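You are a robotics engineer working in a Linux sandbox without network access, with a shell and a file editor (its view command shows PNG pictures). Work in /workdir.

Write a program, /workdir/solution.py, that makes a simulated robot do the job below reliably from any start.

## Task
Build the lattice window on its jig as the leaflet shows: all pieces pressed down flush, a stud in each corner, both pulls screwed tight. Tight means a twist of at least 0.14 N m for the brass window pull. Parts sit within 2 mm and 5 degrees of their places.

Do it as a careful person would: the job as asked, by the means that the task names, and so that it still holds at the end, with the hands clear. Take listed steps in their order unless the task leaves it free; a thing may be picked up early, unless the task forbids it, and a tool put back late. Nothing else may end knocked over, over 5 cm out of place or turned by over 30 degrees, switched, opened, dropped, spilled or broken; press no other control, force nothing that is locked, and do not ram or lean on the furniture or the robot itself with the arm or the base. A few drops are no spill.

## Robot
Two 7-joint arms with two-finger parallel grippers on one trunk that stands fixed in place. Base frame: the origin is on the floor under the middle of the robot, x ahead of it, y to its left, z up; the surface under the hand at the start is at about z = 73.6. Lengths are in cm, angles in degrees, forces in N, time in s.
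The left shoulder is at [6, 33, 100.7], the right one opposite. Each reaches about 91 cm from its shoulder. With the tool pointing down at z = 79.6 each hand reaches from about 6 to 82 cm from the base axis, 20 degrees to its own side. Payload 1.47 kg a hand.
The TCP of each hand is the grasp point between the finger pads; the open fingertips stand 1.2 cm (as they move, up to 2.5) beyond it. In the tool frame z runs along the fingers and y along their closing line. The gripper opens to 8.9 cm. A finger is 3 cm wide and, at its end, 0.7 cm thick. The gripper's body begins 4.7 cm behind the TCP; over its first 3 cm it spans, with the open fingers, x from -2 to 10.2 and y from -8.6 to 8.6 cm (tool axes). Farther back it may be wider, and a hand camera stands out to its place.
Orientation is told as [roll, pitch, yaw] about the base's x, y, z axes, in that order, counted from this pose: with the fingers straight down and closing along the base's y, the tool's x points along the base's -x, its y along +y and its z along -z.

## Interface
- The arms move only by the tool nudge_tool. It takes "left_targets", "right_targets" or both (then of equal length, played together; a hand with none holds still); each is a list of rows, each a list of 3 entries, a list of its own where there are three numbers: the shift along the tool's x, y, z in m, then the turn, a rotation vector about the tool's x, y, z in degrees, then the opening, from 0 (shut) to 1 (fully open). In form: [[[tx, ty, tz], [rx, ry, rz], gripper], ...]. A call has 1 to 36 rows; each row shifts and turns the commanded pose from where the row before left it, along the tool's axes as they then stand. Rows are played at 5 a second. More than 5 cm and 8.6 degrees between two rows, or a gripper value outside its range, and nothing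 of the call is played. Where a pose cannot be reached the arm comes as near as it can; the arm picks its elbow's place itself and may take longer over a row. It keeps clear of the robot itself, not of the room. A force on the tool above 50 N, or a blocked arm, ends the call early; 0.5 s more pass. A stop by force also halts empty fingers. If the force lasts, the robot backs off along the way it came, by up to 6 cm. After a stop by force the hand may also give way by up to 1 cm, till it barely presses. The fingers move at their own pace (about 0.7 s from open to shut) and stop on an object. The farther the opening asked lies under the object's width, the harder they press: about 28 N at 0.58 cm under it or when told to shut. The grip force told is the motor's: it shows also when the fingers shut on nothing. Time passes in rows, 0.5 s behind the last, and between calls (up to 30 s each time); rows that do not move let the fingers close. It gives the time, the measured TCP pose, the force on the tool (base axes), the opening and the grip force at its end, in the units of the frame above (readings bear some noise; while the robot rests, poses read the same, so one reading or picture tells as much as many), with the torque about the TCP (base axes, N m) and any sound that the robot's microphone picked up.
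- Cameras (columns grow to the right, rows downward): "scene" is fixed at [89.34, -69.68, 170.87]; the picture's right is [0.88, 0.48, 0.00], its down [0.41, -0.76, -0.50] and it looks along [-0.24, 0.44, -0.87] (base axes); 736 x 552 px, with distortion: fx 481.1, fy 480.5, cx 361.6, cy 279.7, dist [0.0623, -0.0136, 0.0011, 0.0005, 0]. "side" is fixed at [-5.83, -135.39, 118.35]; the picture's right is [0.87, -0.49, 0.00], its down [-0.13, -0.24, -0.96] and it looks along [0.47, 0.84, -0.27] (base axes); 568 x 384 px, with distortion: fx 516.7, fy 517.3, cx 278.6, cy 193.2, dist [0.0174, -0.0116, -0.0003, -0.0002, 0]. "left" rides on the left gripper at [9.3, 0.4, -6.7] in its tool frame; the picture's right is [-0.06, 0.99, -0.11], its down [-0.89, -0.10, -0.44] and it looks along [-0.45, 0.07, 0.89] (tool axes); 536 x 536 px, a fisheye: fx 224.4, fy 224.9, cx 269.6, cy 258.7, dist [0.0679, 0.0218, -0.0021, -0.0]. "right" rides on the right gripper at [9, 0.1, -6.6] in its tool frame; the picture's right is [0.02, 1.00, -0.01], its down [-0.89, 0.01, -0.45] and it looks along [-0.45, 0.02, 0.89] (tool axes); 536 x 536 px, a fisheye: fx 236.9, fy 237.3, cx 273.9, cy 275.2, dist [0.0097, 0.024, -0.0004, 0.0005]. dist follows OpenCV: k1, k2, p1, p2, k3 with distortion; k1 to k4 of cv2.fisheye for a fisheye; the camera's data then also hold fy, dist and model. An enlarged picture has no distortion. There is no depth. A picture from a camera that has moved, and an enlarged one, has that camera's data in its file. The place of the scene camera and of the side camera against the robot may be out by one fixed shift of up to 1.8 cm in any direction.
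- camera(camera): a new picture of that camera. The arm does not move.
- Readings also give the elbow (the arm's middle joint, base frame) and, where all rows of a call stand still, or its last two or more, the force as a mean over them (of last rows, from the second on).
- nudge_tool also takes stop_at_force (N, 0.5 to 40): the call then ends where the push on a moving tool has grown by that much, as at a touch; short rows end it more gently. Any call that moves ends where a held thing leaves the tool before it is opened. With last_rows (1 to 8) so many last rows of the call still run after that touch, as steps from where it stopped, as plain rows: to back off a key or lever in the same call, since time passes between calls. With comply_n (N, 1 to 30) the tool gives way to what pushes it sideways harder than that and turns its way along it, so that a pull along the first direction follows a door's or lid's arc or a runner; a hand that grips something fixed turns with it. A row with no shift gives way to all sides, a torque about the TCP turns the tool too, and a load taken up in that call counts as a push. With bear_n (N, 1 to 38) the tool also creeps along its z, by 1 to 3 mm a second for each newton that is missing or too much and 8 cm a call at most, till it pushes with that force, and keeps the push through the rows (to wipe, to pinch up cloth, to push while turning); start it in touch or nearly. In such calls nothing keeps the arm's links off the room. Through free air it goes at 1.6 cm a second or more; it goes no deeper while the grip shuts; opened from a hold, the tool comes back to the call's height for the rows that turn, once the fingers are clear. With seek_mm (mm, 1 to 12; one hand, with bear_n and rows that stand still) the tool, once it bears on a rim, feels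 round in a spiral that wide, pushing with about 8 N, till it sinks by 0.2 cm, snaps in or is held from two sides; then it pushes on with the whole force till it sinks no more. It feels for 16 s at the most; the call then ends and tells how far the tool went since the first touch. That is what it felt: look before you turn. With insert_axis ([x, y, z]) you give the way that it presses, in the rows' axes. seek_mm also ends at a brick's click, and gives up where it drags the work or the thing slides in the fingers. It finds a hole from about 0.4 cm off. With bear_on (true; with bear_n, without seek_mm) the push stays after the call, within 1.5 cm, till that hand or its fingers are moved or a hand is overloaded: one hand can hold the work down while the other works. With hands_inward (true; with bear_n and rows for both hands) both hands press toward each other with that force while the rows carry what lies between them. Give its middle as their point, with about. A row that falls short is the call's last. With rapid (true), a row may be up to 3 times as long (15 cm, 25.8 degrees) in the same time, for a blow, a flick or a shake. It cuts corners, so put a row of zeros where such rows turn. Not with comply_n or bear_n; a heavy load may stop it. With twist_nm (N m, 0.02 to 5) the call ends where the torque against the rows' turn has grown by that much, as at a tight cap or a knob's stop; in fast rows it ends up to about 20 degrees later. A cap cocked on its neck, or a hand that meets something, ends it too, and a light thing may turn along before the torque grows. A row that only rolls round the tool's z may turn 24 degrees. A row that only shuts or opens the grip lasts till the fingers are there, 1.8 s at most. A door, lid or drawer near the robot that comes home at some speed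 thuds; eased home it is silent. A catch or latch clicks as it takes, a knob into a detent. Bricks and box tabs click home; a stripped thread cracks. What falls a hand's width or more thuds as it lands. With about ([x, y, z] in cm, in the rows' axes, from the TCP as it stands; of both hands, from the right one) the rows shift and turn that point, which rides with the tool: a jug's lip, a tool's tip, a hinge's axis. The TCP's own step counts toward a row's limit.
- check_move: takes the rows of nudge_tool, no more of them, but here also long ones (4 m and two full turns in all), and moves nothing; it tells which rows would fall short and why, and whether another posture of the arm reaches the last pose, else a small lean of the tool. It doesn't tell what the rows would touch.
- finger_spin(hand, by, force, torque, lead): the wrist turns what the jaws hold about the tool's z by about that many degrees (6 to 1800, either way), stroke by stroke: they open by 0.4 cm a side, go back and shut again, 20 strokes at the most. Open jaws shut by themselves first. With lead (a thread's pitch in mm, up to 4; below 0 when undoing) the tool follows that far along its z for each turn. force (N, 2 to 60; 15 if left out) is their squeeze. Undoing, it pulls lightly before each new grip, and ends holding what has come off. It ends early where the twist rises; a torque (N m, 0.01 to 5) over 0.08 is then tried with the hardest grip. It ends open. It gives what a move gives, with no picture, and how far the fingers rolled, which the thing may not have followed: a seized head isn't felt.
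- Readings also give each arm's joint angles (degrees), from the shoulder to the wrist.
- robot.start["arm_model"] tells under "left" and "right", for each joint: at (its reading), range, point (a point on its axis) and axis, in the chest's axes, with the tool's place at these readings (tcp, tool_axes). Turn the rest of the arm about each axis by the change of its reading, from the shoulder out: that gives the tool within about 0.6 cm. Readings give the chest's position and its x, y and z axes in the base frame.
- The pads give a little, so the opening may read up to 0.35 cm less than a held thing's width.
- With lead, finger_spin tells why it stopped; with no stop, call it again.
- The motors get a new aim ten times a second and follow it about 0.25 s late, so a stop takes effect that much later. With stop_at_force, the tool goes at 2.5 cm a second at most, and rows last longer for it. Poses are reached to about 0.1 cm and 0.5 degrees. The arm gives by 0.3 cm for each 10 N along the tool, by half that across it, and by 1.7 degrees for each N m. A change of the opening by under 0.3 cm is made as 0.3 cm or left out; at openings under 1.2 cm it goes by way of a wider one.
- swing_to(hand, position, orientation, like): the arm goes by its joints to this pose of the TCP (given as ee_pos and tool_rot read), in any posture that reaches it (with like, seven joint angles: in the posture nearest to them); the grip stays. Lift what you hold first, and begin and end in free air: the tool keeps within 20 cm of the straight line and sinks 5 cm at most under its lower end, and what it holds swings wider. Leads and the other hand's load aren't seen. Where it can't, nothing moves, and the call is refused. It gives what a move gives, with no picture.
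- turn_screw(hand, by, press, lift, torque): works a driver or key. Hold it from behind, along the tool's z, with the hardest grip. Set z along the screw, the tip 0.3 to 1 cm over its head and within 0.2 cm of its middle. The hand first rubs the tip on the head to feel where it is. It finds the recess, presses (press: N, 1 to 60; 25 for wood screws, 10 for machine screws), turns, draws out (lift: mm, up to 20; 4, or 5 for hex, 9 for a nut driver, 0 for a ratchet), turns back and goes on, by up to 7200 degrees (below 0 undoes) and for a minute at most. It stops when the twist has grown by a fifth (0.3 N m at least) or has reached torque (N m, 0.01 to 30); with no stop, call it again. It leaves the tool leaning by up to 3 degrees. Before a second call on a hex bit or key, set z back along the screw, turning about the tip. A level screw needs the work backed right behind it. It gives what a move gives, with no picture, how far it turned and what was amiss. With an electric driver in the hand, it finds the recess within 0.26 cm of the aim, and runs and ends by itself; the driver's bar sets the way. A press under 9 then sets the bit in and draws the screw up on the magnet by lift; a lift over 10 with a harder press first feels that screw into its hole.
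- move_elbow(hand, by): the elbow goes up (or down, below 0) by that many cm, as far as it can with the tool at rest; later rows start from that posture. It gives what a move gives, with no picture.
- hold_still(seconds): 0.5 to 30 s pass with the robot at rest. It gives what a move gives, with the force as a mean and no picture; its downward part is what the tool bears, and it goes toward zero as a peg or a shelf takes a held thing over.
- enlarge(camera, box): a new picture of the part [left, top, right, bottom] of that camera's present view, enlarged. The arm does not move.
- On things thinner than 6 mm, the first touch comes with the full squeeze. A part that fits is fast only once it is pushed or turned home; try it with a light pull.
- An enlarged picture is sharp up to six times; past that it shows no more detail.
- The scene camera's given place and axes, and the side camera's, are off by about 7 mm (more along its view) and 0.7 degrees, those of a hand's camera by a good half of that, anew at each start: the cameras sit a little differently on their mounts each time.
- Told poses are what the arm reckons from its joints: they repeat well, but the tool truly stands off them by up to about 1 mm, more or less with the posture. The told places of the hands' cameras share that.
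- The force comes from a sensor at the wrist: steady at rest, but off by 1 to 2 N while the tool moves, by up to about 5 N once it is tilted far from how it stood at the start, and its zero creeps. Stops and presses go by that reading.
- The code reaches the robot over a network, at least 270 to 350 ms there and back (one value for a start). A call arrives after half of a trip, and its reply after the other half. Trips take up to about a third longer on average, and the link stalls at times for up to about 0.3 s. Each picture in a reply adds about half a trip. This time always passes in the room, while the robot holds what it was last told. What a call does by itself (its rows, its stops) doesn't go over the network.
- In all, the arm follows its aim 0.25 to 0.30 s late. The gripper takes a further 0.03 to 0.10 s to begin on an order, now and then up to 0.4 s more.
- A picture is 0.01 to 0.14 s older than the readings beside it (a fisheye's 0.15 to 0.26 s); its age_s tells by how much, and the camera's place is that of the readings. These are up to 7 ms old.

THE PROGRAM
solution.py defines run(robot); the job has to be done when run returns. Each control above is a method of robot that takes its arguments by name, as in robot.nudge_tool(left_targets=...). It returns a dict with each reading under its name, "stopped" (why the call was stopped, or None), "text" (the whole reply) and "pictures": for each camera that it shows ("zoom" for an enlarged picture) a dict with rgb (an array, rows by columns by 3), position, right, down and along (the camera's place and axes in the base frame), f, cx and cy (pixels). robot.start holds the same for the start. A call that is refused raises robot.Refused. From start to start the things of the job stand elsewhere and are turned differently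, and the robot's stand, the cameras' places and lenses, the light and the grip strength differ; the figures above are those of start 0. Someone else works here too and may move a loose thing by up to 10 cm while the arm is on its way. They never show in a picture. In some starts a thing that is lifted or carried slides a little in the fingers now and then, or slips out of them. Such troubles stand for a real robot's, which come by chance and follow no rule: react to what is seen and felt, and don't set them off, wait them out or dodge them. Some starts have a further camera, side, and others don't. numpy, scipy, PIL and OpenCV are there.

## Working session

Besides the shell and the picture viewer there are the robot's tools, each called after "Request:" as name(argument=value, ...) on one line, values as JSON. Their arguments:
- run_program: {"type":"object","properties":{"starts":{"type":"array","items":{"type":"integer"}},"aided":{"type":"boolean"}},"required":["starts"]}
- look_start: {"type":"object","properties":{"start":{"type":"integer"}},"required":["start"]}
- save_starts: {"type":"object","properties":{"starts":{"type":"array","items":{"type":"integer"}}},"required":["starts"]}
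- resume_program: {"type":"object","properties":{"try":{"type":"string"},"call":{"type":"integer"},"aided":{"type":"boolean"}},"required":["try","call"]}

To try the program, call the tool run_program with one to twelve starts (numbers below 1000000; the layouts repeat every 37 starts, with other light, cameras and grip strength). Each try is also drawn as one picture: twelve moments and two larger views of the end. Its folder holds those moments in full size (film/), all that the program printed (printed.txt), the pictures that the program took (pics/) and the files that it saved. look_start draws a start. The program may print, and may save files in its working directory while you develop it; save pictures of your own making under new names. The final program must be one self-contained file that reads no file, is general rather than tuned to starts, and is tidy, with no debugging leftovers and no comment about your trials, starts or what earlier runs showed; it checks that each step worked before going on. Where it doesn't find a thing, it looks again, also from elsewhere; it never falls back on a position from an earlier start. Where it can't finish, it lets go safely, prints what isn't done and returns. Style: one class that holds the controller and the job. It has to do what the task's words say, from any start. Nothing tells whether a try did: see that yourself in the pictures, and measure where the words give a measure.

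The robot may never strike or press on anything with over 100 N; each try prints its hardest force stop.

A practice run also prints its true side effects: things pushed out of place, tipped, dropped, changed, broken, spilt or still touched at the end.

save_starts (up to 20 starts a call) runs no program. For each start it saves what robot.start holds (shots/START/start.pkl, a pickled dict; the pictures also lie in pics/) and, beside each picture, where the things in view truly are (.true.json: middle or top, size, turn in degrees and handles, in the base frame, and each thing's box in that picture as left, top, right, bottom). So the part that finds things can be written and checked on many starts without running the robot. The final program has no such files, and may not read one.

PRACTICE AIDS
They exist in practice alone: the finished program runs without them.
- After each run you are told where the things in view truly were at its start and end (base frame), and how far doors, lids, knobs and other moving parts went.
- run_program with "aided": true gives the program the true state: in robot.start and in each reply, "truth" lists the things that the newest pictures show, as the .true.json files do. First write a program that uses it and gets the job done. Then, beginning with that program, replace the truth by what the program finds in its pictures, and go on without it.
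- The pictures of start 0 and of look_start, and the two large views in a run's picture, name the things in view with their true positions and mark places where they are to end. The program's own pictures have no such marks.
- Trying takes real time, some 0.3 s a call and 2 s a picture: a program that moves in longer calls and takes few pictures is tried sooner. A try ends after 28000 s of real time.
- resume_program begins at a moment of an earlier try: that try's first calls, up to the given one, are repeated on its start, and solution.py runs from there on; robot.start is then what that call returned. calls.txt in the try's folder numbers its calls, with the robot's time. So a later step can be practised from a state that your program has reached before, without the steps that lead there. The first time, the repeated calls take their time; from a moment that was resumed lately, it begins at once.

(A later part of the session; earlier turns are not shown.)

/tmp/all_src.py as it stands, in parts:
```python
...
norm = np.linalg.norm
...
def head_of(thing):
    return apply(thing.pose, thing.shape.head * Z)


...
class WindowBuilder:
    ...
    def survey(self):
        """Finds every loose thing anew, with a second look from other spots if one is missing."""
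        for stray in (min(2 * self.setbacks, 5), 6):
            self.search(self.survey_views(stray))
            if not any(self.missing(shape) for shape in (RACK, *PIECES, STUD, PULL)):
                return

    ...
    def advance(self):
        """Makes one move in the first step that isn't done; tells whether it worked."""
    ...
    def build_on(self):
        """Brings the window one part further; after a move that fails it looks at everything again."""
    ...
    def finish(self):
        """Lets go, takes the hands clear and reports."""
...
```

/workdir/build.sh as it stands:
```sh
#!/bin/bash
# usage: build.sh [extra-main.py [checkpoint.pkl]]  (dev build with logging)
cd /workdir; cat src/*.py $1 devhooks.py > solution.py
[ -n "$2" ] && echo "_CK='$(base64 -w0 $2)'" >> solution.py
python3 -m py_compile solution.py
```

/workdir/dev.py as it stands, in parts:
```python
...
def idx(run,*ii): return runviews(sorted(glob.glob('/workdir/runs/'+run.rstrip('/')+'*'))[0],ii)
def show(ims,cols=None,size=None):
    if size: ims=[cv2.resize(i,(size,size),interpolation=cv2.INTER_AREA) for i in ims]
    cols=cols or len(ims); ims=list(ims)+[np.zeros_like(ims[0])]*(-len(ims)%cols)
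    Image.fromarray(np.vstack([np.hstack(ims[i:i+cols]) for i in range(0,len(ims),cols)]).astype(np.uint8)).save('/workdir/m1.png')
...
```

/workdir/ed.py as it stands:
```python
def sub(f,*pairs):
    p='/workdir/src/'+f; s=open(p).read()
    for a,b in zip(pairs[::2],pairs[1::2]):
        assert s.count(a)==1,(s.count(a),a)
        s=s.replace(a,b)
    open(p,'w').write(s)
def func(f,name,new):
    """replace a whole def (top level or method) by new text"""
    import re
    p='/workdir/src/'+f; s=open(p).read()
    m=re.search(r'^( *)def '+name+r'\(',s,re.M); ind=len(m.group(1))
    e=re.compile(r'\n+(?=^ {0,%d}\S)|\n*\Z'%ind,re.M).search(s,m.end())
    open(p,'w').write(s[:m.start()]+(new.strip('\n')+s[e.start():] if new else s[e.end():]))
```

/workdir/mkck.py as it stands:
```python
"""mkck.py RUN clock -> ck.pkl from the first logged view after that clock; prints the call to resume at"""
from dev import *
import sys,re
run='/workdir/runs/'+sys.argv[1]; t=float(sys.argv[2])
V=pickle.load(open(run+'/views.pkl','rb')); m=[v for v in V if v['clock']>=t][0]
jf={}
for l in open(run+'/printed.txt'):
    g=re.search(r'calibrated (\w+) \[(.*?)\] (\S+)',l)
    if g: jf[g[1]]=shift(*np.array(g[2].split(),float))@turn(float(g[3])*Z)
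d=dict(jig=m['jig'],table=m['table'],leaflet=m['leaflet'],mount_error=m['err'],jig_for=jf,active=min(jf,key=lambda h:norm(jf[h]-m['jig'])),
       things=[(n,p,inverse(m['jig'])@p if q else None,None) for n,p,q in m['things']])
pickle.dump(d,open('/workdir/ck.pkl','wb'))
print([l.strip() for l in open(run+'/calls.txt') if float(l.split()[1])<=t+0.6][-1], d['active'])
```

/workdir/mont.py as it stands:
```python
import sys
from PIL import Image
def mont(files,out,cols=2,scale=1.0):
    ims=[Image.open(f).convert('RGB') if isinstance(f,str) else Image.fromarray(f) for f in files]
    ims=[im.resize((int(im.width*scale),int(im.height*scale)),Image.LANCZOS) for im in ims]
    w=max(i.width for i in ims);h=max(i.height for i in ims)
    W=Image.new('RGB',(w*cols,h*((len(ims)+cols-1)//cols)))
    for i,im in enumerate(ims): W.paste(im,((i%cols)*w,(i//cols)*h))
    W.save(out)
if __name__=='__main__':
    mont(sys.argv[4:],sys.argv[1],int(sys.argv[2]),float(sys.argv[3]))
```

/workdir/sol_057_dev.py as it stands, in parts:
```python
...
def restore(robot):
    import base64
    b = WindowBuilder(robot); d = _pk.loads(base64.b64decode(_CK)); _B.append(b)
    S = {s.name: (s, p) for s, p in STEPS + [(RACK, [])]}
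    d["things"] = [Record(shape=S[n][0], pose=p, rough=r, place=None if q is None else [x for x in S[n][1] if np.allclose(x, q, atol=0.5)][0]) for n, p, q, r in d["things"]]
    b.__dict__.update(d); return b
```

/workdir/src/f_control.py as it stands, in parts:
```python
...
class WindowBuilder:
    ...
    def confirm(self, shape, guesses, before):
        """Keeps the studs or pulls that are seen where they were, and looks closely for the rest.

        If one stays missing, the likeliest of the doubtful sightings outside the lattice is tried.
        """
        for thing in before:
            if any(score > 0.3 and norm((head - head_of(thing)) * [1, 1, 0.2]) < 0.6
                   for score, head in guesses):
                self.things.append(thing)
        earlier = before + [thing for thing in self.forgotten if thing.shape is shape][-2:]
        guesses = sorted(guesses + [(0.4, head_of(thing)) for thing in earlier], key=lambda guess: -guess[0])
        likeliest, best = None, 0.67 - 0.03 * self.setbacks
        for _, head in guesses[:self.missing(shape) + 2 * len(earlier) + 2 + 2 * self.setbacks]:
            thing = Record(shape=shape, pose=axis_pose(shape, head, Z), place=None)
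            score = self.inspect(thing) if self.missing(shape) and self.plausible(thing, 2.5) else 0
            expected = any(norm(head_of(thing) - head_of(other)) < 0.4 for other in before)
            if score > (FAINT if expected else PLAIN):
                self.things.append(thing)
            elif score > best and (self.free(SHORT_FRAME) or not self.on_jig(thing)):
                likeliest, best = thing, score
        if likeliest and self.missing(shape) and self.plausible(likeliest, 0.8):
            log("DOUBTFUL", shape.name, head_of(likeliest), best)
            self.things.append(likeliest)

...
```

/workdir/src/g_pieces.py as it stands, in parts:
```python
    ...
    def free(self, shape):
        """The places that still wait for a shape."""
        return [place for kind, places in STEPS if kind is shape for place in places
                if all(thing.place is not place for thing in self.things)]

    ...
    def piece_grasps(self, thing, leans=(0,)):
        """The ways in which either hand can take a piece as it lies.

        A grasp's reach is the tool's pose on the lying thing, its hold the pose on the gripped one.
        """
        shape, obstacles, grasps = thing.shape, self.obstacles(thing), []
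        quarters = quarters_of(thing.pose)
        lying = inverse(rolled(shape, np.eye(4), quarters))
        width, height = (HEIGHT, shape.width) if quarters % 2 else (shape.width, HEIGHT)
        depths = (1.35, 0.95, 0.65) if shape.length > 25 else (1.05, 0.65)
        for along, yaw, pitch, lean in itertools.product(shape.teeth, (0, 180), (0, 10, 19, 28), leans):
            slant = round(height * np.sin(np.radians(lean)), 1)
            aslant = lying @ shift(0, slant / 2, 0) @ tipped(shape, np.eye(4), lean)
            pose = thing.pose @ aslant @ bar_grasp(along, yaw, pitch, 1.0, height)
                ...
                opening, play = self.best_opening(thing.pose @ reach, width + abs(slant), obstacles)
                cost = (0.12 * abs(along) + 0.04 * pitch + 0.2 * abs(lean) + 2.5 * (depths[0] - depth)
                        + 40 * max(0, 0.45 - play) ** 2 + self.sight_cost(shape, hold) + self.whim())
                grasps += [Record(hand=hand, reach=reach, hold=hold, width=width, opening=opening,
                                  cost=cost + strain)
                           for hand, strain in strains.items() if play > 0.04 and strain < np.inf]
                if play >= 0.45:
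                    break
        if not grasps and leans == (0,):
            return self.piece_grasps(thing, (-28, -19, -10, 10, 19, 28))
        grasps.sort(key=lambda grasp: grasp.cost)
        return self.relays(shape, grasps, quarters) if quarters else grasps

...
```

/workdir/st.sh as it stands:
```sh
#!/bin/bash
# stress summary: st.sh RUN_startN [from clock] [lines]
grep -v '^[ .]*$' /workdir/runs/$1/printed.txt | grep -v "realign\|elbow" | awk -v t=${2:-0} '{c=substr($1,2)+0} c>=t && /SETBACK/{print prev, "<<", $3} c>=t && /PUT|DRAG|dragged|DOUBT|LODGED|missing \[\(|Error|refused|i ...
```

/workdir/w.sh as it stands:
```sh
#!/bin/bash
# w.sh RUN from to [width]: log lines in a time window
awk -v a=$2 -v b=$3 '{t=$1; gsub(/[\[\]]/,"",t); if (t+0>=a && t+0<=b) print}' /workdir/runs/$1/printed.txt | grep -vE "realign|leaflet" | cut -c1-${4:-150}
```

```bash
cd /workdir && cat dev.py | head -80; cat src/e_room.py; python3 mkck.py 061_start132 1046
```

```text
import glob, json, os
from PIL import Image
open('/tmp/all_src.py','w').write(''.join(open(f).read() for f in sorted(glob.glob('/workdir/src/*.py')))); exec(compile(open('/tmp/all_src.py').read(),'/tmp/all_src.py','exec'))
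from mont import mont
np.set_printoptions(precision=2,suppress=True,linewidth=160)
def loadpic(path):
    p=json.load(open(path.replace('.png','.json'))); p['rgb']=np.array(Image.open(path).convert('RGB')); return p
def draw(view,items,scale=1,img=None):
    im=np.ascontiguousarray(view.rgb.astype(np.uint8)) if img is None else img
    im=cv2.resize(im,None,fx=scale,fy=scale,interpolation=cv2.INTER_CUBIC)
    for solids,pose in items:
        for s in solids:
            px=(project(view,rim(view,apply(pose,s),0.5)[0])+0.5)*scale-0.5
            cv2.polylines(im,[np.round(px*8).astype(np.int32)],True,(0,255,255),1,cv2.LINE_AA,3)
    return im
import pickle
def runviews(run,idx=None):
    V=pickle.load(open(run+'/views.pkl','rb'))
    fa=[f for f in sorted(glob.glob(run+'/pics/*.png'),key=lambda f:int(os.path.basename(f).split('_')[0])) if not os.path.basename(f).startswith('000')]
    fs=[]
    for d in V[::-1]:
        while True:
            f=fa.pop(); j=json.load(open(f.replace('.png','.json')))
            if abs(j['cx']-d['cx'])<1e-6 and abs(j['f']-d['f'])<1e-6: break
        fs.insert(0,f)
    out=[]
    for i in (range(len(V)) if idx is None else idx):
        d=V[i]; v=make_view(loadpic(fs[i])); assert abs(v.lens['cx']-d['cx'])<1e-6
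        v.pose=d['pose']; v.tool=d['tool']; v.clear=np.unpackbits(d['clear'])[:v.clear.size].reshape(v.clear.shape)>0; v.meta=d; v.file=fs[i]; v.index=i; out.append(v)
    return out
def log(*a): print(*[round(x,2) if isinstance(x,float) else x for x in a])
def truth(start):
    seen={}
    for f in glob.glob(f'/workdir/shots/{start}/pics/*.true.json'):
        for th in json.load(open(f))['things']: seen[(th['name'],tuple(th['centre']))]=th
    return list(seen.values())
SH={s.name:s for s in [RACK]+[s for s,_ in STEPS]}
def things(v): return [Record(shape=SH[n],pose=p,place=(inverse(v.meta['jig'])@p if q else None)) for n,p,q in v.meta['things']]
def at(run,*clocks):
    run=sorted(glob.glob('/workdir/runs/'+run.rstrip('/')+'*'))[0]
    V=pickle.load(open(run+'/views.pkl','rb')); c=np.array([d['clock'] for d in V])
    return runviews(run,[int(np.abs(c-t).argmin()) for t in clocks])
def idx(run,*ii): return runviews(sorted(glob.glob('/workdir/runs/'+run.rstrip('/')+'*'))[0],ii)
def show(ims,cols=None,size=None):
    if size: ims=[cv2.resize(i,(size,size),interpolation=cv2.INTER_AREA) for i in ims]
    cols=cols or len(ims); ims=list(ims)+[np.zeros_like(ims[0])]*(-len(ims)%cols)
    Image.fromarray(np.vstack([np.hstack(ims[i:i+cols]) for i in range(0,len(ims),cols)]).astype(np.uint8)).save('/workdir/m1.png')
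def crop(v,point,cm,items=(),size=260,img=None):
    c=project(v,point); h=cm*v.lens['f']/norm(point-v.pose[:3,3]); k=size/2/h
    M=np.array([[k,0,size/2-k*c[0]],[0,k,size/2-k*c[1]]])
    im=cv2.warpAffine(np.clip(v.rgb if img is None else img,0,255).astype(np.uint8),M,(size,size),flags=cv2.INTER_CUBIC)
    for solids,pose in items:
        for s in solids:
            px=project(v,rim(v,apply(pose,s),0.5)[0])*k+M[:,2]
            cv2.polylines(im,[np.round(px*8).astype(np.int32)],True,(0,255,255),1,cv2.LINE_AA,3)
    return im
def offline(start,ck=None,view=None):
    """a builder with no robot, from a checkpoint or from a logged view"""
    st=pickle.load(open(f'/workdir/shots/{start}/start.pkl','rb'))
    R=Record(start=st,camera=lambda camera:st)
    b=WindowBuilder(R)
    if ck:
        d=pickle.load(open(ck,'rb')); T=[(n,p,q) for n,p,q,r in d.pop('things')]; b.__dict__.update(d)
    else:
        m=view.meta; b.jig,b.table,b.leaflet=m['jig'],m['table'],m['leaflet']; T=[(n,p,inverse(b.jig)@p if q else None) for n,p,q in m['things']]
    P=dict((s.name,p) for s,p in STEPS)
    b.things=[Record(shape=SH[n],pose=p,place=None if q is None else min(P[n],key=lambda x:norm((x-q)[:3,3]))) for n,p,q in T]
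    return b
# ---------------------------------------------------------------- room for the hand

@functools.lru_cache(maxsize=None)
def hand_points(opening):
    """Points on the undersides of the fingers, gripper, camera and wrist, in the tool's frame."""
    pad, tip = opening / 2, tip_depth(opening)
    across, links = np.linspace(-1.5, 1.5, 9), np.linspace(0, 1, 6)[:, None]
    side = np.vstack([
        box(across, (pad, pad + 0.35, pad + 0.7), (tip, tip - 0.55)),
        box(across, (pad, pad + 0.9, pad + 1.25), (tip - 1.1,)),
        box(across[::2], (pad, pad + 1.25), (tip - 2, tip - 3, tip - 4.3)),
        *[(1 - links) * [1.5 * x, pad + 1.5, tip - 4.3] + links * [x, 6.3 + 0.26 * opening, tip - 7.4]
          for x in (-1, 1)]])
    return np.vstack([side, side * [1, -1, 1],
                      box((-2, 0, 2), np.linspace(-5.5, 5.5, 7), (-4.8,)),
                      box((-5.2,), (-1.7, 0, 1.7), (-9, -13.5)),
                      box((9.2, 10.2), (-1.6, 0, 1.6), (-5.9,)),
                      box((7.6, 11.7), (-1.6, 0, 1.6), (-7.9,)),
                      lathe((5.5, -19), (6.5, -24), (6.5, -28))[::2]])


def prism(middle, direction, half_length, half_width, radius, top):
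    """An obstacle: a rounded rectangle that stands on the table."""
    yaw = np.radians(heading(direction))
    return [*middle[:2], np.cos(yaw), np.sin(yaw), half_length, half_width, radius, top]


def prisms_of(thing):
    shape, pose = thing.shape, thing.pose
    if shape.turned:
        return [prism(apply(pose, solid).mean(0), pose[:3, 2],
                      np.ptp(solid[:, 2]) / 2 * norm(pose[:2, 2]) * 0.6, 0, solid[:, 0].max(),
                      apply(pose, solid)[:, 2].max()) for solid in shape.solids]
    across = np.cross(Z, pose[:3, 0])
    cuts = np.linspace(-0.5, 0.5, 2 if abs(pose[2, 0]) < 0.01 else 7) * shape.length
    parts = [apply(pose, box(ends, (-shape.width / 2, shape.width / 2), (0, shape.height)))
             for ends in zip(cuts, cuts[1:])]
    return [prism(part.mean(0), pose[:3, 0], (cuts[1] - cuts[0]) / 2, np.ptp(part @ across) / 2,
                  0, part[:, 2].max()) for part in parts]


def jig_prisms(jig):
    solids = GUIDES.solids + [box((-12.2, 12.2), (-16.2, 16.2), (0,))]
    return [prism(apply(jig, solid).mean(0), jig[:3, 0], *np.ptp(solid[:, :2], axis=0) / 2,
                  0, apply(jig, solid)[:, 2].max()) for solid in solids]


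def gap_to(prisms, points):
    """The least distance of points from obstacles, below zero inside one; 3 cm at the most."""
    points = points[points[:, 2] < prisms[:, 7].max() + 3]
    if not len(points):
        return 3.0
    middle = points[:, :2].mean(0)
    span = norm(points[:, :2] - middle, axis=1).max() + norm(prisms[:, 4:6], axis=1) + 4
    x, y, cos, sin, length, width, radius, top = prisms[norm(prisms[:, :2] - middle, axis=1) < span].T
    dx, dy, above = points[:, :1] - x, points[:, 1:2] - y, points[:, 2:] - top
    a, b = np.abs(dx * cos + dy * sin) - length, np.abs(dy * cos - dx * sin) - width
    beside = np.hypot(np.maximum(a, 0), np.maximum(b, 0)) + np.minimum(np.maximum(a, b), 0) - radius
    gaps = np.hypot(np.maximum(beside, 0), np.maximum(above, 0)) + np.minimum(np.maximum(beside, above), 0)
    return float(gaps.min(initial=3.0))


def backed(pose, distance):
    """A tool's pose raised along its finger pads, as nearly straight up as they allow."""
    up = Z - pose[2, 1] * pose[:3, 1]
    return shift(*distance * up / norm(up)) @ pose


def bar_grasp(along, yaw, pitch, depth, top=HEIGHT):
    """The tool's pose in a piece's frame, its lowest corner so deep under the piece's top."""
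    tip = [along, 0, top - depth + 1.5 * np.sin(np.radians(pitch))]
    return tool_pose(tip, yaw, pitch) @ shift(0, 0, -2.5)


def hole(shape, pose, cost, place=None):
    """A target for a stud or pull, from the pose that it has when seated there."""
    mouth = apply(pose, shape.pin * Z)
    return Record(pose=pose, place=place, mouth=mouth, surface=mouth[2], leeway=shape.pin - 0.5,
                  spins=range(0, 360, 15), cost=cost)


def tipped(shape, pose, angle):
    """A piece's pose when it is tipped over one of its long lower edges."""
    edge = -np.sign(angle) * shape.width / 2
    return pose @ shift(0, edge, 0) @ turn(angle * X) @ shift(0, -edge, 0)


615 1045.4 s nudge_tool right
```

```bash
cd /workdir && cat > t30.py <<'E'
from dev import *
V=idx('061_start132',160,161,162)
ims=[]
for v in V:
    ims.append(cv2.resize(np.clip(v.rgb,0,255).astype(np.uint8),(520,520)))
show(ims)
E
python3 t30.py; grep -n "short" runs/061_start132/*.txt | grep -iv "wood\|inspect\|plan\|take" | head -20; ls runs/061_start132
```

```text
runs/061_start132/printed.txt:440:[2088] survey missing [('short frame piece', 1)] views 327
runs/061_start132/printed.txt:461:Not built in: 1 x short frame piece, 5 x short lattice bar, 4 x stud, 2 x pull.
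calls.txt
film
film.png
joints.pkl
pics
printed.txt
solution.py
views.pkl
```

View /workdir/m1.png

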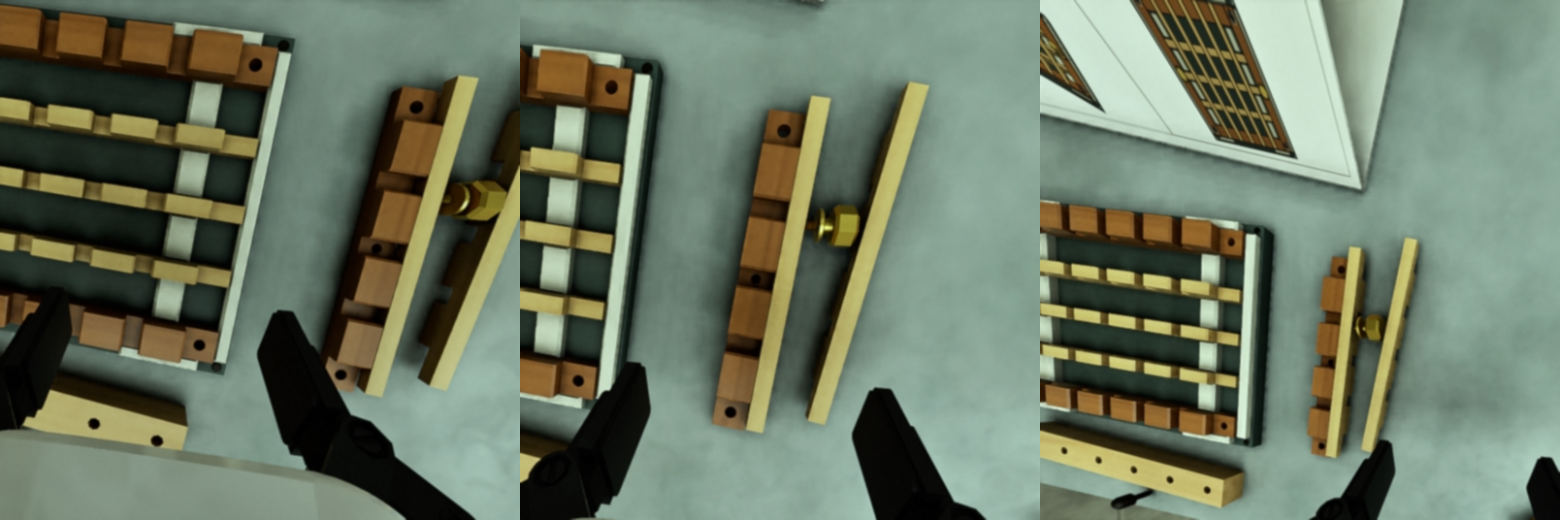

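```bash
cd /workdir && cat > /tmp/e.py <<'E'
from ed import *
sub('g_pieces.py',"""        if not grasps and leans == (0,):
""","""        if not grasps and leans == (0,) and self.setbacks % 3 != 2:
""",
"""        A grasp's reach is the tool's pose on the lying thing, its hold the pose on the gripped one.
""","""        A grasp's reach is the tool's pose on the lying thing, its hold the pose on the gripped one.
        A hemmed-in piece is taken aslant; after setbacks it is also dragged free instead.
""")
E
PYTHONPATH=/workdir python3 /tmp/e.py
cat > x_go.py <<'E'


def run(robot):
    b = restore(robot)
    b.setbacks = 2
    b.survey()
    b.advance()
    b.setbacks = 3
    b.survey()
    for _ in range(1):
        if not b.build_on(): break
    b.finish()
E
./build.sh x_go.py ck.pkl; grep -n MOST_SETBACKS src/*.py
```

```text
src/b_models.py:10:MOST_SETBACKS = 9                              # for one part, before the robot gives up
src/i_job.py:104:                if self.setbacks == MOST_SETBACKS:
```

Request:
resume_program(try="061_start132", call=615, aided=true)

```text
start 132: the program ran to its end; ended at 1295 s after 151 calls; force stops 0; side effects: none; picture: runs/062_start132/film.png
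truly, at the start (base frame, cm): long frame piece middle [55.0, -33.3, 74.4], turned 175.0 degrees; long frame piece middle [61.5, 27.4, 74.4], turned -14.0 degrees; long lattice bar middle [57.8, -38.9, 74.4], turned -3.0 degrees; long lattice bar middle [50.1, -41.4, 74.4], turned 176.0 degrees; long lattice bar middle [61.9, 22.2, 74.4], turned 161.0 degrees; short frame piece middle [54.4, -18.9, 74.4], turned 2.0 degrees; short frame piece middle [66.7, 51.8, 74.4], turned 135.0 degrees; short lattice bar middle [58.1, -29.4, 74.4], turned -7.0 degrees; short lattice bar middle [57.2, -23.5, 74.4], turned 4.0 degrees; short lattice bar middle [57.6, 43.5, 74.4], turned 171.0 degrees; short lattice bar middle [54.3, 35.8, 74.4], turned -177.0 degrees; short lattice bar middle [44.7, -54.7, 74.4], turned -58.0 degrees; iron corner stud middle [59.3, 18.5, 75.0], turned 31.0 degrees; iron corner stud middle [44.2, 23.9, 75.0], turned 40.0 degrees; iron corner stud middle [40.1, 24.7, 75.0], turned 159.0 degrees; iron corner stud middle [37.4, 2.6, 75.0], turned -170.0 degrees
truly, at the end (base frame, cm): long frame piece middle [49.6, 2.1, 75.6], turned -95.0 degrees; long frame piece middle [69.2, 0.5, 75.6], turned -95.0 degrees; long lattice bar middle [59.4, 1.3, 75.6], turned 85.0 degrees; long lattice bar middle [54.8, 1.7, 75.6], turned 85.0 degrees; long lattice bar middle [64.0, 1.0, 75.6], turned 85.0 degrees; short frame piece middle [58.3, -12.5, 75.6], turned -5.0 degrees; short frame piece middle [60.5, 15.1, 75.6], turned 175.0 degrees; short lattice bar middle [58.1, -30.2, 74.4], turned -10.0 degrees; short lattice bar middle [57.1, -25.4, 74.4], turned -6.0 degrees; short lattice bar middle [57.6, 43.5, 74.4], turned 171.0 degrees; short lattice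 bar middle [54.3, 35.8, 74.4], turned -177.0 degrees; short lattice bar middle [44.7, -54.7, 74.4], turned -58.0 degrees; iron corner stud middle [57.8, 19.6, 74.3], turned 52.0 degrees; iron corner stud middle [44.2, 23.9, 75.0], turned 40.0 degrees; iron corner stud middle [40.1, 24.7, 75.0], turned 159.0 degrees; iron corner stud middle [37.4, 2.6, 75.0], turned -170.0 degrees
 in: 5 x short lattice bar, 4 x stud, 2 x pull.
                                                                                                                                                                                                                                                                                                                                                                                                                                                                                                                                                                                                                                                                                                                                                                                                                                                                                                                                                                                                                                                                                                                                                                                                                                                                                                                                                                                                                                                                                                                                                                                                                                                                                                                                                                                                                                                                                                                                                                                                                                                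                                                                                                                                                                                                                                                                                                                                                                                                                                                                                                  .
```

```bash
cd /workdir && ./w.sh 062_start132 0 1400 200 | grep -v "elbow\|  wood" | head -60
```

```text
[1049]   coarse
[1052]   coarse
[1052]   coarse
[1056]   coarse
[1056]   coarse
[1060]   coarse
[1067]   coarse
[1067]   coarse
[1079]   coarse
[1082]   coarse
[1086]   coarse
[1090]   coarse
[1111] inspect piece short frame piece [ 56.55 -23.51  74.56] [0.53 0.26 0.79 0.27 0.78 0.46 0.48 0.48 0.47 0.45 0.48 0.68] -> 2 [-0. -0. -1.] view 10
[1122] inspect piece short lattice bar [ 56.96 -25.29  74.52] [0.97 0.56 0.65 0.72 0.98 0.58 0.57 0.42 0.63 0.77 0.69 0.5 ] -> 0 [ 0. -0.  1.] view 13
[1122] survey missing [] views 0
[1122] plan short frame piece inf
[1122] DRAG short frame piece [ 56.54 -23.46  74.41] [-0.08  2.5   0.  ] right
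[1136]   dragged [-0.4, -1.7, 3.9] [-0.07  2.57  0.  ]
[1191] inspect piece short frame piece [ 56.39 -21.    74.49] [0.47 0.33 0.74 0.26 0.47 0.4  0.5  0.27 0.74 0.45 0.5  0.37] -> 2 [ 0.  0. -1.] view 26
[1203] inspect pull [ 60.37 -28.69   1.31] [ 0.03 -1.    0.04] 0.96 views 29 
[1203] survey missing [] views 16
[1203] plan short frame piece 7.58 [  0.  -13.8   0. ] 0
[1203] take short frame piece right [-6.9  -0.    1.05] 0 3.5
[1212]   seen [-0.22  0.05 -0.01] [ 0.01 -0.02  0.07] 0.89 0
[1215]   seen [ 0.18 -0.04 -0.  ] [ 0.   -0.01 -0.  ] 0.79 0
[1220]   closed  2.4 [-0.    0.    0.02]
[1222]   in hand [-0.23 -0.    0.  ] [0.   0.   0.19] 0.98
[1238]   handed left None [2.4, [0.4, 0.7, -0.3], 2.4, [-0.2, -0.5, 0.2]]
[1250]   in hand [ 0.04 -0.   -0.  ] [ 0.  -0.   0.5] 1.0
[1250]   jig seen [-0.01  0.03 -0.  ] [-0.02 -0.03 -0.04] 0.59
[1263]   SOUGHT [ 0.11 -0.06  0.87] [-0.22 -0.06  0.13] it sank an [0.6 0.  0.5]
[1263]   lowered left 0.13 [-0.22 -0.06] [0.7, -0.3, 1.0] None
Not built in: 5 x short lattice bar, 4 x stud, 2 x pull.
                                                                                                                                                                                                        
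```

```bash
cd /workdir && cat > /tmp/e.py <<'E'
from ed import *
sub('g_pieces.py',"""self.setbacks % 3 != 2:
""","""self.setbacks % 2:
""",
"""        A hemmed-in piece is taken aslant; after setbacks it is also dragged free instead.
""","""        For a hemmed-in piece, slanting grasps take turns with dragging it free.
""")
E
PYTHONPATH=/workdir python3 /tmp/e.py; ./st.sh 061_start131 1590 90 | cut -c1-190
```

```text
[1599] TESTDROP [-14.19 -13.93   7.84] << 1
[1723] survey missing [('stud', 1)] views 197
[1843]   closed  4.56 [-0.05  0.03  0.  ] << 2
[2012]   closed  4.52 [ 0.   -0.02  0.02] << 3
[2114]   closed  4.52 [-0.02  0.03 -0.02] << 4
[2237]   closed  4.6 [-0.01  0.03 -0.02] << 5
[2484]   closed  4.32 [-0.01  0.01 -0.01] << 6
[2717] DOUBTFUL stud [48.78 14.44 74.29] 0.56
[2717] DRAG stud [48.78 14.44 74.29] [ 3.44 -2.05  0.  ] left
[2733]   dragged [-10.0, 5.4, 2.8] [ 2.89 -1.63 -1.68]
[2733]   dragged [-10.0, 5.4, 2.8] [ 2.89 -1.63 -1.68] << 7
[3008] DOUBTFUL stud [54.86 -3.75 74.29] 0.58
[3008] DRAG stud [54.86 -3.75 74.29] [-0.24  1.48  0.  ] left
[3021]   dragged [1.7, -1.1, 3.4] [ 0.06  1.33 -0.17]
[3021]   dragged [1.7, -1.1, 3.4] [ 0.06  1.33 -0.17] << 8
[3277]   closed  4.64 [ 0.   -0.04  0.01] << 9
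[3577] DOUBTFUL stud [55.02 -3.49 74.69] 0.52
[3577] DRAG stud [55.02 -3.49 74.69] [-0.93  5.42  0.  ] right
[3598]   dragged [0.8, -0.7, -0.9] [-0.86  5.45 -1.09]
```

```bash
cd /workdir && sed -n 215,404p src/d_finding.py
```

```text
            image[top] = np.fmin(image[top], yellow - np.median(yellow))
    return image


def screens(thing, view, point):
    """Whether a loose wooden thing stands before a point rather than behind it."""
    half = np.array([thing.shape.length, thing.shape.width, thing.shape.height]) / 2
    point, camera = apply(inverse(thing.pose), [point, view.pose[:3, 3]]) - half * Z
    return thing.place is None and ((np.abs(point) > half) & (camera * np.sign(point) < half)).any()


def evidence_at(view, shape, others, head):
    """The evidence for a stud or pull near a point; zero where wood may hide it."""
    image = evidence(view, shape, others)
    nearer = [other for other in others if not other.shape.turned and screens(other, view, head)]
    return np.where(covered(view, nearer), np.maximum(image, 0), image)


def evidence(view, shape, others):
    """For each pixel, from -1 to 1, how much it looks like a stud or a pull; zero where hidden."""
    if shape is STUD:
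        shade = -view.channels["dark"] + 1.5 * np.maximum(view.channels["warm"] - 14, 0)
        image = np.clip((0.36 * view.level - shade) / (0.16 * view.level), -1, 1)
        regions, _ = ndimage.label(image < 0.3)
        glints = (np.bincount(regions.ravel()) < (0.11 * view.lens["f"]) ** 2)[regions]
        image[glints & (regions > 0) & (view.channels["warm"] < 30)] = 0.3
        greenness = -cv2.GaussianBlur(view.tint[..., 1], (0, 0), view.lens["f"] / 400)
        image = np.minimum(image, np.maximum((0.1 - greenness) / 0.06, -1))
        dark = cv2.GaussianBlur(np.where(view.clear, image, 1), (0, 0), view.lens["f"] / 150) > -0.3
        image = np.where(broad(dark, 0.1 * view.lens["f"]), np.minimum(image, 0.21), image)
    else:
        image = np.where(view.masks["warm"], 1.0, -1.0)
        image[view.masks["dark"] & (view.channels["warm"] < 18)] = -0.2
    explained = grown(covered(view, others, shape.material), int(1 + view.lens["f"] / 250))
    image = np.where(explained, np.minimum(image, 0.1), image)
    if shape is PULL:
        yellow = yellowness(view, others)
        pulls = [other for other in others if other.shape is PULL]
        bare = ~np.isnan(yellow) & ~grown(covered(view, pulls), 2)
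        image[bare] = np.clip((yellow[bare] - 0.18) / 0.12, -1, 1)
    return (image * view.clear).astype(np.float32)


def still_there(views, thing, others):
    """Whether views show a thing where it belongs; true also where they don't show that spot."""
    shape, alike = thing.shape, []
    for view in nearest(views, thing.pose, 2):
        looks = evidence(view, shape, others) > 0 if shape.turned else view.masks["warm"]
        solids = shape.solids[-1:] if shape.turned else shape.solids
        alike.extend(looks[silhouette(view, solids, thing.pose) & view.clear])
    log("  THERE?", shape.name, len(alike), np.mean(alike)) if len(alike) and np.mean(alike) < (0.5 if shape.turned else 0.85) else None
    return len(alike) < 100 or np.mean(alike) > (0.25 if shape.turned else 0.6)


def head_of(thing):
    return apply(thing.pose, thing.shape.head * Z)


def axis_pose(shape, head, axis):
    """The pose of a stud or pull with its head at a point and its axis along a direction."""
    return (shift(*head) @ turn(heading(axis) * Z) @ turn(angle_between(Z, axis) * Y)
            @ shift(0, 0, -shape.head))


def pixel_size(view, point):
    """How many cm a pixel of an enlarged view covers at a point."""
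    local = apply(inverse(view.pose), point)
    return norm(local) * max(local[2] / norm(local), 0.3) ** 1.5 / view.lens["f"]


def support(views, images, shape, pose):
    """The evidence inside a small shape's silhouette, as square cm a view."""
    vertices = corners_of(shape, pose)
    cuts = np.cumsum([len(solid) for solid in shape.solids])[:-1]
    total = 0.0
    for view, image in zip(views, images):
        pixels = project(view, vertices)
        left, top = np.clip(pixels.min(0), 0, None).astype(int)
        right, bottom = np.clip(pixels.max(0) + 2, 0, None).astype(int)
        patch = image[top:bottom, left:right]
        if patch.size:
            mask = np.zeros(patch.shape, np.uint8)
            for part in np.split(((pixels - [left, top]) * 8).astype(np.int32), cuts):
                cv2.fillConvexPoly(mask, cv2.convexHull(part), 1, shift=3)
            total += (patch * mask).sum() * view.pixel ** 2
    return total / len(views)


def contrast(views, images, shape, pose):
    """From 0 to 1, how much more a silhouette looks like its shape than the band around it does.

    Each view counts by how much of the silhouette it shows.
    """
    total = weight = 0.0
    for view, image in zip(views, images):
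        inside = silhouette(view, shape.solids, pose)
        band = grown(inside, int(np.clip(0.6 / view.pixel, 3, 30))) & ~inside
        if inside.sum() * view.pixel ** 2 > 0.8:
            shown = (image[inside] != 0).mean()
            total += shown * ((image[inside] > -0.5).mean() - (image[band] > 0.2).mean())
            weight += shown
    return float(total / max(weight, 0.58 * len(views)))


def fit_turned(views, shape, head, others, table):
    """Finds how a stud or pull lies whose head is near a point; gives its pose and a score."""
    images = [evidence_at(view, shape, others, head) for view in views]
    for view in views:
        view.pixel = pixel_size(view, head)
    vertices = np.vstack(shape.solids)

    def worth(head, axis):
        pose = axis_pose(shape, head, axis)
        sunk = max(0, table - 0.15 - apply(pose, vertices)[:, 2].min())
        return support(views, images, shape, pose) - 2 * sunk, head, axis

    def climb(best, sizes, leaning=True):
        for size in sizes:
            sideways = turn(turn_between(Z, best[2]))[:3, :2].T if leaning else ()
            for move, lean in [(way, 0) for way in (X, Y, Z)] + [(0, way) for way in sideways]:
                for sign in (size, -size):
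                    axis = best[2] + sign * lean
                    trial = worth(best[1] + sign * move, axis / norm(axis))
                    if trial[0] > best[0]:
                        best = trial
                        break
        return best

    axes = [Z, -Z] + [(turn(yaw * Z) @ turn(tilt * Y))[:3, 2]
                      for tilt in (40, 85, 135) for yaw in range(0, 360, 45)]
    fine, value = (0.2, 0.15, 0.1, 0.1, 0.06, 0.04, 0.03, 0.02), operator.itemgetter(0)
    head = climb(worth(head, Z), (0.6, 0.4, 0.3))[1]
    trials = sorted((climb(worth(head, axis), (0.4, 0.3, 0.2)) for axis in axes), key=value)
    leaning = max((climb(trial, fine) for trial in trials[-4:]), key=value)
    standing = max((climb(worth(leaning[1], axis), fine, False) for axis in (Z, -Z)), key=value)
    pose = axis_pose(shape, *(standing if standing[0] > 0.965 * leaning[0] else leaning)[1:])
    return pose, contrast(views, images, shape, pose)


def track_turned(view, image, shape, pose):
    """Shifts a stud or pull sideways onto its evidence; gives the pose and a score."""
    view.pixel = pixel_size(view, pose[:3, 3])
    for size, way in itertools.product((0.2, 0.2, 0.1, 0.05, 0.025, 0.012), (X, Y)):
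        pose = max((shift(*sign * size * way) @ pose for sign in (0, 1, -1)),
                   key=lambda trial: support([view], [image], shape, trial))
    return pose, contrast([view], [image], shape, pose)


def fit_held_turned(view, shape, hold):
    """How the hand truly holds a stud or pull, if it has plainly slid across the line of sight."""
    guess = view.tool @ inverse(hold)
    pose, share = fit_outlines([(view, shape, None)], guess, [0.3, 0.03, 0.1, 0.5, 6, 0],
                               (0.6, 0.4, 0.25, 0.12))
    sight = (guess - view.pose)[:3, 3]
    slid = norm(np.cross((pose - guess)[:3, 3], sight)) / norm(sight)
    log("  in hand", (inverse(guess) @ pose)[:3, 3], turn_of(inverse(guess) @ pose), share, "SLID" if share > 0.7 and slid > 0.25 else "")
    return inverse(pose) @ view.tool if share > 0.7 and slid > 0.25 else hold


def find_hole(view, mouth, hidden):
    """How far aside a view shows the mouth of a hole that is expected at a point.

    Its height is left a little free, lest a grazing view mistake that for a shift.
    """
    pose, share = max((fit_outlines([(view, disc, hidden)], shift(*mouth), [0.25, 0.25, 0.12, 0, 0, 0],
                                    (0.6, 0.4, 0.2, 0.1)) for disc in MOUTHS), key=lambda fit: fit[1])
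    log("  hole", pose[:3, 3] - mouth, share, "view", view.index)
    return (pose[:3, 3] - mouth) * [1, 1, 0] * (share > 0.6)


def turned_guesses(views, shape, known, xs, ys, table):
    """Points that look like the head of a stud or pull from several views, best first."""
    cell = 0.2
    images = [evidence(view, shape, known) for view in views]
    size, guesses = shape.width / cell, []
    for height in np.arange(0.8, 5.7, 0.6):
        grid = plan_grid(xs, ys, table + height, cell)
        plan, count = agreement(views, images, grid)
        plan = ((plan + 1) / 2) ** 2
        score = cv2.GaussianBlur(plan, (0, 0), 0.25 * size) - cv2.GaussianBlur(plan, (0, 0), 0.8 * size)
        score *= np.interp(count, [0, 1, 2], [0, 0.5, 1])
        peaks = (score == ndimage.maximum_filter(score, 11)) & (score > 0.13)
        guesses += zip(score[peaks], grid[peaks])
    heads = []
    for score, head in sorted(guesses, key=lambda guess: -guess[0]):
        if all(norm((head - other) * [1, 1, 0.5]) > 0.9 * shape.width for _, other in heads):
            heads.append((score, head))
    return heads[:25]
```

```bash
cd /workdir && ./w.sh 061_start131 1590 2500 150 | grep -v "elbow\|  wood" | awk '!/inspect stud/ || $(NF-2)>0.45 || $(NF-3)>0.45' | head -90
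```

```text
[1591]   closed  1.68 [-0.02 -0.02  0.04]
[1599] TESTDROP [-14.19 -13.93   7.84]
[1602] SETBACK 1
[1658] inspect stud [55.5  -4.52  0.83] [ 0.73 -0.64 -0.24] 0.62 views 207 ALT
[1677] inspect stud [60.53  2.76  3.34] [-0.76  0.19  0.63] 0.5 views 213 
[1687] inspect stud [65.32 -1.19  2.76] [ 0.38 -0.9   0.22] 0.48 views 216 ALT
[1697] inspect stud [61.   -1.92  2.9 ] [-0.94  0.    0.34] 0.47 views 219 
[1706] inspect stud [65.    2.84  2.7 ] [-0.82  0.08  0.57] 0.42 views 222 
[1723] survey missing [('stud', 1)] views 197
[1774] inspect stud [55.54 -4.46  0.85] [ 0.72 -0.7   0.05] 0.55 views 238 
[1784] inspect stud [51.75  4.04  0.66] [-0.3   0.95  0.05] 0.59 views 241 ALT
[1794] inspect stud [61.06 -1.91  2.88] [-0.96 -0.01  0.29] 0.47 views 244 
[1803] inspect stud [60.41  2.57  2.86] [-0.98  0.04  0.19] 0.49 views 247 ALT
[1813] inspect stud [65.56 -1.32  2.73] [-0.98  0.05  0.18] 0.45 views 250 ALT
[1829] inspect stud [59.9   7.15  3.14] [ 0.39 -0.91  0.12] 0.71 views 253 ALT
[1829] survey missing [] views 228
[1829] move stud 21.84 from [59.9   7.15 76.58] [ 0.39 -0.91  0.12] to [59.3  28.62 74.23] [-0. -1.  0.] 0 4.7
[1829] take stud left [0.02 0.12 1.5 ] 0 4.6
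[1833]   seen [ 0.18 -0.03  0.  ] [-0. -0.  0.] 0.69 True
[1837]   seen [0.1  0.05 0.  ] [-0. -0.  0.] 0.67 True
[1843]   closed  4.56 [-0.05  0.03  0.  ]
[1845] SETBACK 2
[1898] inspect stud [55.43 -4.51  1.  ] [ 0.72 -0.68 -0.15] 0.6 views 268 ALT
[1907] inspect stud [51.66  3.81  0.72] [-0.39  0.9   0.17] 0.49 views 271 ALT
[1922] inspect stud [59.79  6.98  2.78] [ 0.35 -0.93  0.11] 0.55 views 274 ALT
[1932] inspect stud [55.22 -4.49  1.55] [ 0.66 -0.75 -0.06] 0.56 views 277 ALT
[1941] inspect stud [72.57 17.11  2.73] [0. 0. 1.] 0.32 views 280 
[1951] inspect stud [61.09 -1.96  2.92] [-0.99  0.09  0.1 ] 0.5 views 283 
[1961] inspect stud [60.58  2.42  2.94] [-0.99  0.09  0.14] 0.49 views 286 
[1971] inspect stud [65.47 -1.18  2.94] [ 0.34 -0.93  0.16] 0.52 views 289 ALT
[1980] inspect stud [64.9   3.    2.64] [ 0.17 -0.46 -0.87] 0.37 views 292 ALT
[1990] inspect stud [59.91  7.14  3.08] [ 0.4  -0.91  0.1 ] 0.7 views 295 ALT
[1990] survey missing [] views 258
[1990] move stud 23.37 from [59.91  7.14 76.52] [ 0.4  -0.91  0.1 ] to [ 73.25 -12.    74.23] [-0. -1.  0.] 0 4.6
[1990] take stud right [ 0.04 -0.2   1.59] 0 4.5
[2000]   seen [-0.02  0.1   0.  ] [-0.  0.  0.] 0.78 True
[2006]   seen [0.14 0.07 0.  ] [-0.  0.  0.] 0.72 True
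[2012]   closed  4.52 [ 0.   -0.02  0.02]
[2014] SETBACK 3
[2070] inspect stud [55.36 -4.21  1.41] [ 0.56 -0.82  0.13] 0.48 views 310 
[2079] inspect stud [59.81  7.03  2.84] [ 0.35 -0.93  0.09] 0.51 views 313 ALT
[2089] inspect stud [59.89  7.2   3.14] [ 0.39 -0.91  0.15] 0.75 views 316 ALT
[2089] survey missing [] views 300
[2089] move stud 22.91 from [59.89  7.2  76.58] [ 0.39 -0.91  0.15] to [ 70.27 -12.36  74.23] [-0. -1.  0.] 0 4.6
[2089] take stud right [0.01 0.18 1.56] 0 4.5
[2099]   seen [ 0.1  -0.19  0.  ] [-0.  0.  0.] 0.71 True
[2108]   seen [ 0.34 -0.15  0.  ] [-0.  0.  0.] 0.7 True
[2114]   closed  4.52 [-0.02  0.03 -0.02]
[2116] SETBACK 4
[2168] inspect stud [55.55 -4.43  0.81] [ 0.59 -0.8   0.11] 0.54 views 331 
[2178] inspect stud [55.56 -4.47  0.74] [ 0.67 -0.74  0.09] 0.57 views 334 
[2202] inspect stud [59.82  7.03  2.8 ] [ 0.36 -0.92  0.12] 0.53 views 340 ALT
[2212] inspect stud [59.86  7.14  3.03] [ 0.36 -0.93  0.1 ] 0.72 views 343 ALT
[2212] survey missing [] views 321
[2212] move stud 25.34 from [59.86  7.14 76.47] [ 0.36 -0.93  0.1 ] to [ 65.32 -13.35  74.23] [-0.5  -0.87  0.  ] 0 4.7
[2212] take stud right [ 0.03 -0.08  1.48] 0 4.6
[2222]   seen [0.12 0.03 0.  ] [-0.  0.  0.] 0.71 True
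[2231]   seen [0.12 0.03 0.  ] [-0.  0.  0.] 0.63 True
[2237]   closed  4.6 [-0.01  0.03 -0.02]
[2239] SETBACK 5
[2298] inspect stud [55.42 -4.48  1.3 ] [ 0.67 -0.74 -0.12] 0.53 views 358 ALT
[2307] inspect stud [59.79  6.98  2.77] [ 0.36 -0.92  0.14] 0.54 views 361 ALT
[2317] inspect stud [59.79  6.99  2.78] [ 0.37 -0.92  0.11] 0.54 views 364 ALT
[2326] inspect stud [72.75 17.05  2.66] [-0.92  0.    0.4 ] 0.46 views 367 
[2336] inspect stud [61.1  -2.    2.92] [-0.98  0.07  0.16] 0.48 views 370 
[2345] inspect stud [73.28 12.85  2.64] [-1.    0.02  0.08] 0.46 views 373 
[2355] inspect stud [60.3   2.57  2.76] [ 0.36 -0.92  0.16] 0.49 views 376 ALT
[2381] inspect stud [ 59.96 -66.82   0.82] [-0.07  0.03 -1.  ] 0.0 views 379 
[2402] inspect stud [ 64.18 -71.61   3.28] [-0.17  0.39 -0.9 ] 0.28 views 382 ALT
[2402]   UNWIND right [134.1, -26.8, -159.9, 117.9, 12.2, 15.1, -40.7]
[2438] inspect stud [59.26 11.36  2.84] [ 0.39 -0.9   0.2 ] 0.55 views 388 ALT
[2450] inspect stud [65.67 -1.42  2.92] [-0.99  0.08  0.15] 0.49 views 391 
[2459] inspect stud [59.85  7.13  3.09] [ 0.37 -0.92  0.14] 0.74 views 394 ALT
[2459] survey missing [] views 348
[2459] move stud 24.28 from [59.85  7.13 76.53] [ 0.37 -0.92  0.14] to [ 63.05 -19.66  74.23] [-0.5  -0.87  0.  ] 0 4.4
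[2459] take stud right [ 0.04 -0.22  1.72] 0 4.3
[2468]   seen [0.02 0.14 0.  ] [-0.  0.  0.] 0.79 True
[2478]   seen [0.09 0.05 0.  ] [-0.  0.  0.] 0.73 True
[2484]   closed  4.32 [-0.01  0.01 -0.01]
[2486] SETBACK 6
```

```bash
cd /workdir && sed -n 1,30p src/b_models.py; cat > /tmp/e.py <<'E'
from ed import *
sub('f_control.py',"""        earlier = before + [thing for thing in self.forgotten if thing.shape is shape][-2:]
""","""        failed = [thing for thing in self.forgotten if thing.shape is shape]
        earlier = before + failed[-2:]
""",
"""            expected = any(norm""","""            score -= 0.06 * sum(norm(head_of(thing) - head_of(other)) < 0.6
                                for other in failed if other.place is None)
            expected = any(norm""",
"""        If one stays missing, the likeliest of the doubtful sightings outside the lattice is tried.
""","""        If one stays missing, the likeliest of the doubtful sightings outside the lattice is tried.
        A sighting counts for less where a grasp has failed before.
""")
E
PYTHONPATH=/workdir python3 /tmp/e.py; python3 mkck.py 061_start131 1603; cat > x_go.py <<'E'


def run(robot):
    b = restore(robot)
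    b.setbacks = 1
    b.survey()
    for _ in range(1):
        if not b.build_on(): break
    b.finish()
E
./build.sh x_go.py ck.pkl
```

```text
# ---------------------------------------------------------------- the kit

HEIGHT = 1.8                                   # of every wooden piece
BOARD = 1.2                                    # the jig's board above the table
TABLE_END = 65                                 # to the left of the jig; a wall stands 10 cm beyond
FLUSH = 0.25                                   # the most that a seated part may feel proud
TIGHT = 0.22                                   # N m, well over the 0.14 that a pull needs
PLAIN = 0.7                                    # the score of a stud or pull that is surely seen
FAINT = 0.55                                   # enough of a score where one is expected
MOST_SETBACKS = 9                              # for one part, before the robot gives up
LONG_TEETH = (-11.0, -6.6, -2.2, 2.2, 6.6, 11.0)
SHORT_TEETH = (-6.9, -2.3, 2.3, 6.9)
RACK_HOLES = [(x, 0.0, 2.2) for x in (-12.5, -7.5, -2.5, 2.5, 7.5, 12.5)]


def wooden(name, length, width, height, solids, teeth=()):
    """A wooden shape: origin under its middle, x along it, z up as it is built in."""
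    return Record(name=name, length=length, width=width, height=height, solids=solids,
                  teeth=teeth, turned=False, material="warm", spacing=0.4)


def piece(name, length, width):
    """A half-lapped piece; the long ones have their teeth on top, the short ones below."""
    teeth, back, crest = (LONG_TEETH, 0, HEIGHT) if length > 25 else (SHORT_TEETH, HEIGHT, 0)
    half, sides = (teeth[1] - teeth[0]) / 2 - 0.62, (-width / 2, width / 2)
    shoulder = crest + 0.2 * np.sign(back - crest)
    solids = [box((-length / 2, length / 2), sides, (back, HEIGHT / 2))]
    solids += [np.vstack([box((x - half, x + half), sides, (HEIGHT / 2, shoulder)),
                          box((x - half + 0.2, x + half - 0.2), sides, (crest,))]) for x in teeth]
    return wooden(name, length, width, HEIGHT, solids, teeth)
907 1601.9 s nudge_tool left
```

Request:
resume_program(try="061_start131", call=907, aided=true)

```text
start 131: the program ran to its end; ended at 4096 s after 1499 calls; force stops 0; side effects: none; picture: runs/063_start131/film.png
truly, at the start (base frame, cm): long frame piece middle [63.4, 25.0, 74.2], turned 8.0 degrees; long frame piece middle [62.2, 30.0, 74.2], turned 9.0 degrees; long lattice bar middle [68.1, -20.5, 74.2], turned -168.0 degrees; long lattice bar middle [76.9, -42.5, 74.2], turned -2.0 degrees; long lattice bar middle [62.5, 37.4, 74.2], turned -174.0 degrees; short frame piece middle [66.9, -14.0, 74.2], turned -3.0 degrees; short frame piece middle [56.4, 55.8, 74.2], turned 179.0 degrees; short lattice bar middle [69.1, -24.3, 74.2], turned 5.0 degrees; short lattice bar middle [75.2, -26.7, 74.2], turned 4.0 degrees; short lattice bar middle [67.5, -33.5, 74.2], turned 1.0 degrees; short lattice bar middle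 [68.6, -37.9, 74.2], turned 7.0 degrees; short lattice bar middle [60.8, 41.6, 74.2], turned -170.0 degrees; iron corner stud middle [43.2, 32.3, 74.8], turned 56.0 degrees; iron corner stud middle [49.8, -20.0, 74.8], turned 76.0 degrees; iron corner stud middle [47.5, -6.6, 74.8], turned -105.0 degrees; iron corner stud middle [52.7, 3.9, 74.8], turned -134.0 degrees
truly, at the end (base frame, cm): long frame piece middle [58.0, 5.3, 75.7], turned -83.0 degrees; long frame piece middle [77.4, 7.7, 75.4], turned -83.0 degrees; long lattice bar middle [63.1, 5.9, 75.4], turned -83.0 degrees; long lattice bar middle [67.6, 6.5, 75.4], turned 97.0 degrees; long lattice bar middle [72.2, 7.0, 75.4], turned -83.0 degrees; short frame piece middle [69.3, -7.2, 75.7], turned 7.0 degrees; short frame piece middle [66.0, 20.2, 75.7], turned -173.0 degrees; short lattice bar middle [68.7, -2.3, 75.7], turned 7.0 degrees; short lattice bar middle [67.7, 6.5, 75.7], turned 7.0 degrees; short lattice bar middle [67.1, 10.8, 75.7], turned 7.0 degrees; short lattice bar middle [68.2, 2.1, 75.7], turned 7.0 degrees; short lattice bar middle [66.6, 15.2, 75.7], turned -173.0 degrees; iron corner stud middle [59.7, -8.4, 76.7], turned 37.0 degrees; iron corner stud middle [75.7, 21.4, 76.2], turned -163.0 degrees; iron corner stud middle [56.3, 19.0, 76.7], turned -74.0 degrees; iron corner stud middle [52.8, 4.2, 74.1], turned 8.0 degrees
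 51.5, 32.0] 
Not built in: 1 x stud, 2 x pull.
                                                                                                                                                                                                                                                                                                                                                                                                                                                                                                                                                                                                                                                                                                                                                                                                                                                                                                                                                                                                                                                                                                                                                                                                                                                                                                                                                                                                                                                                                                                                                                                                                                                                                                                                                                                                                                                                                                                                                                                                                                                                                                                                                                                                                                                                                                                                                                                                                                                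                                                                                                  .
```

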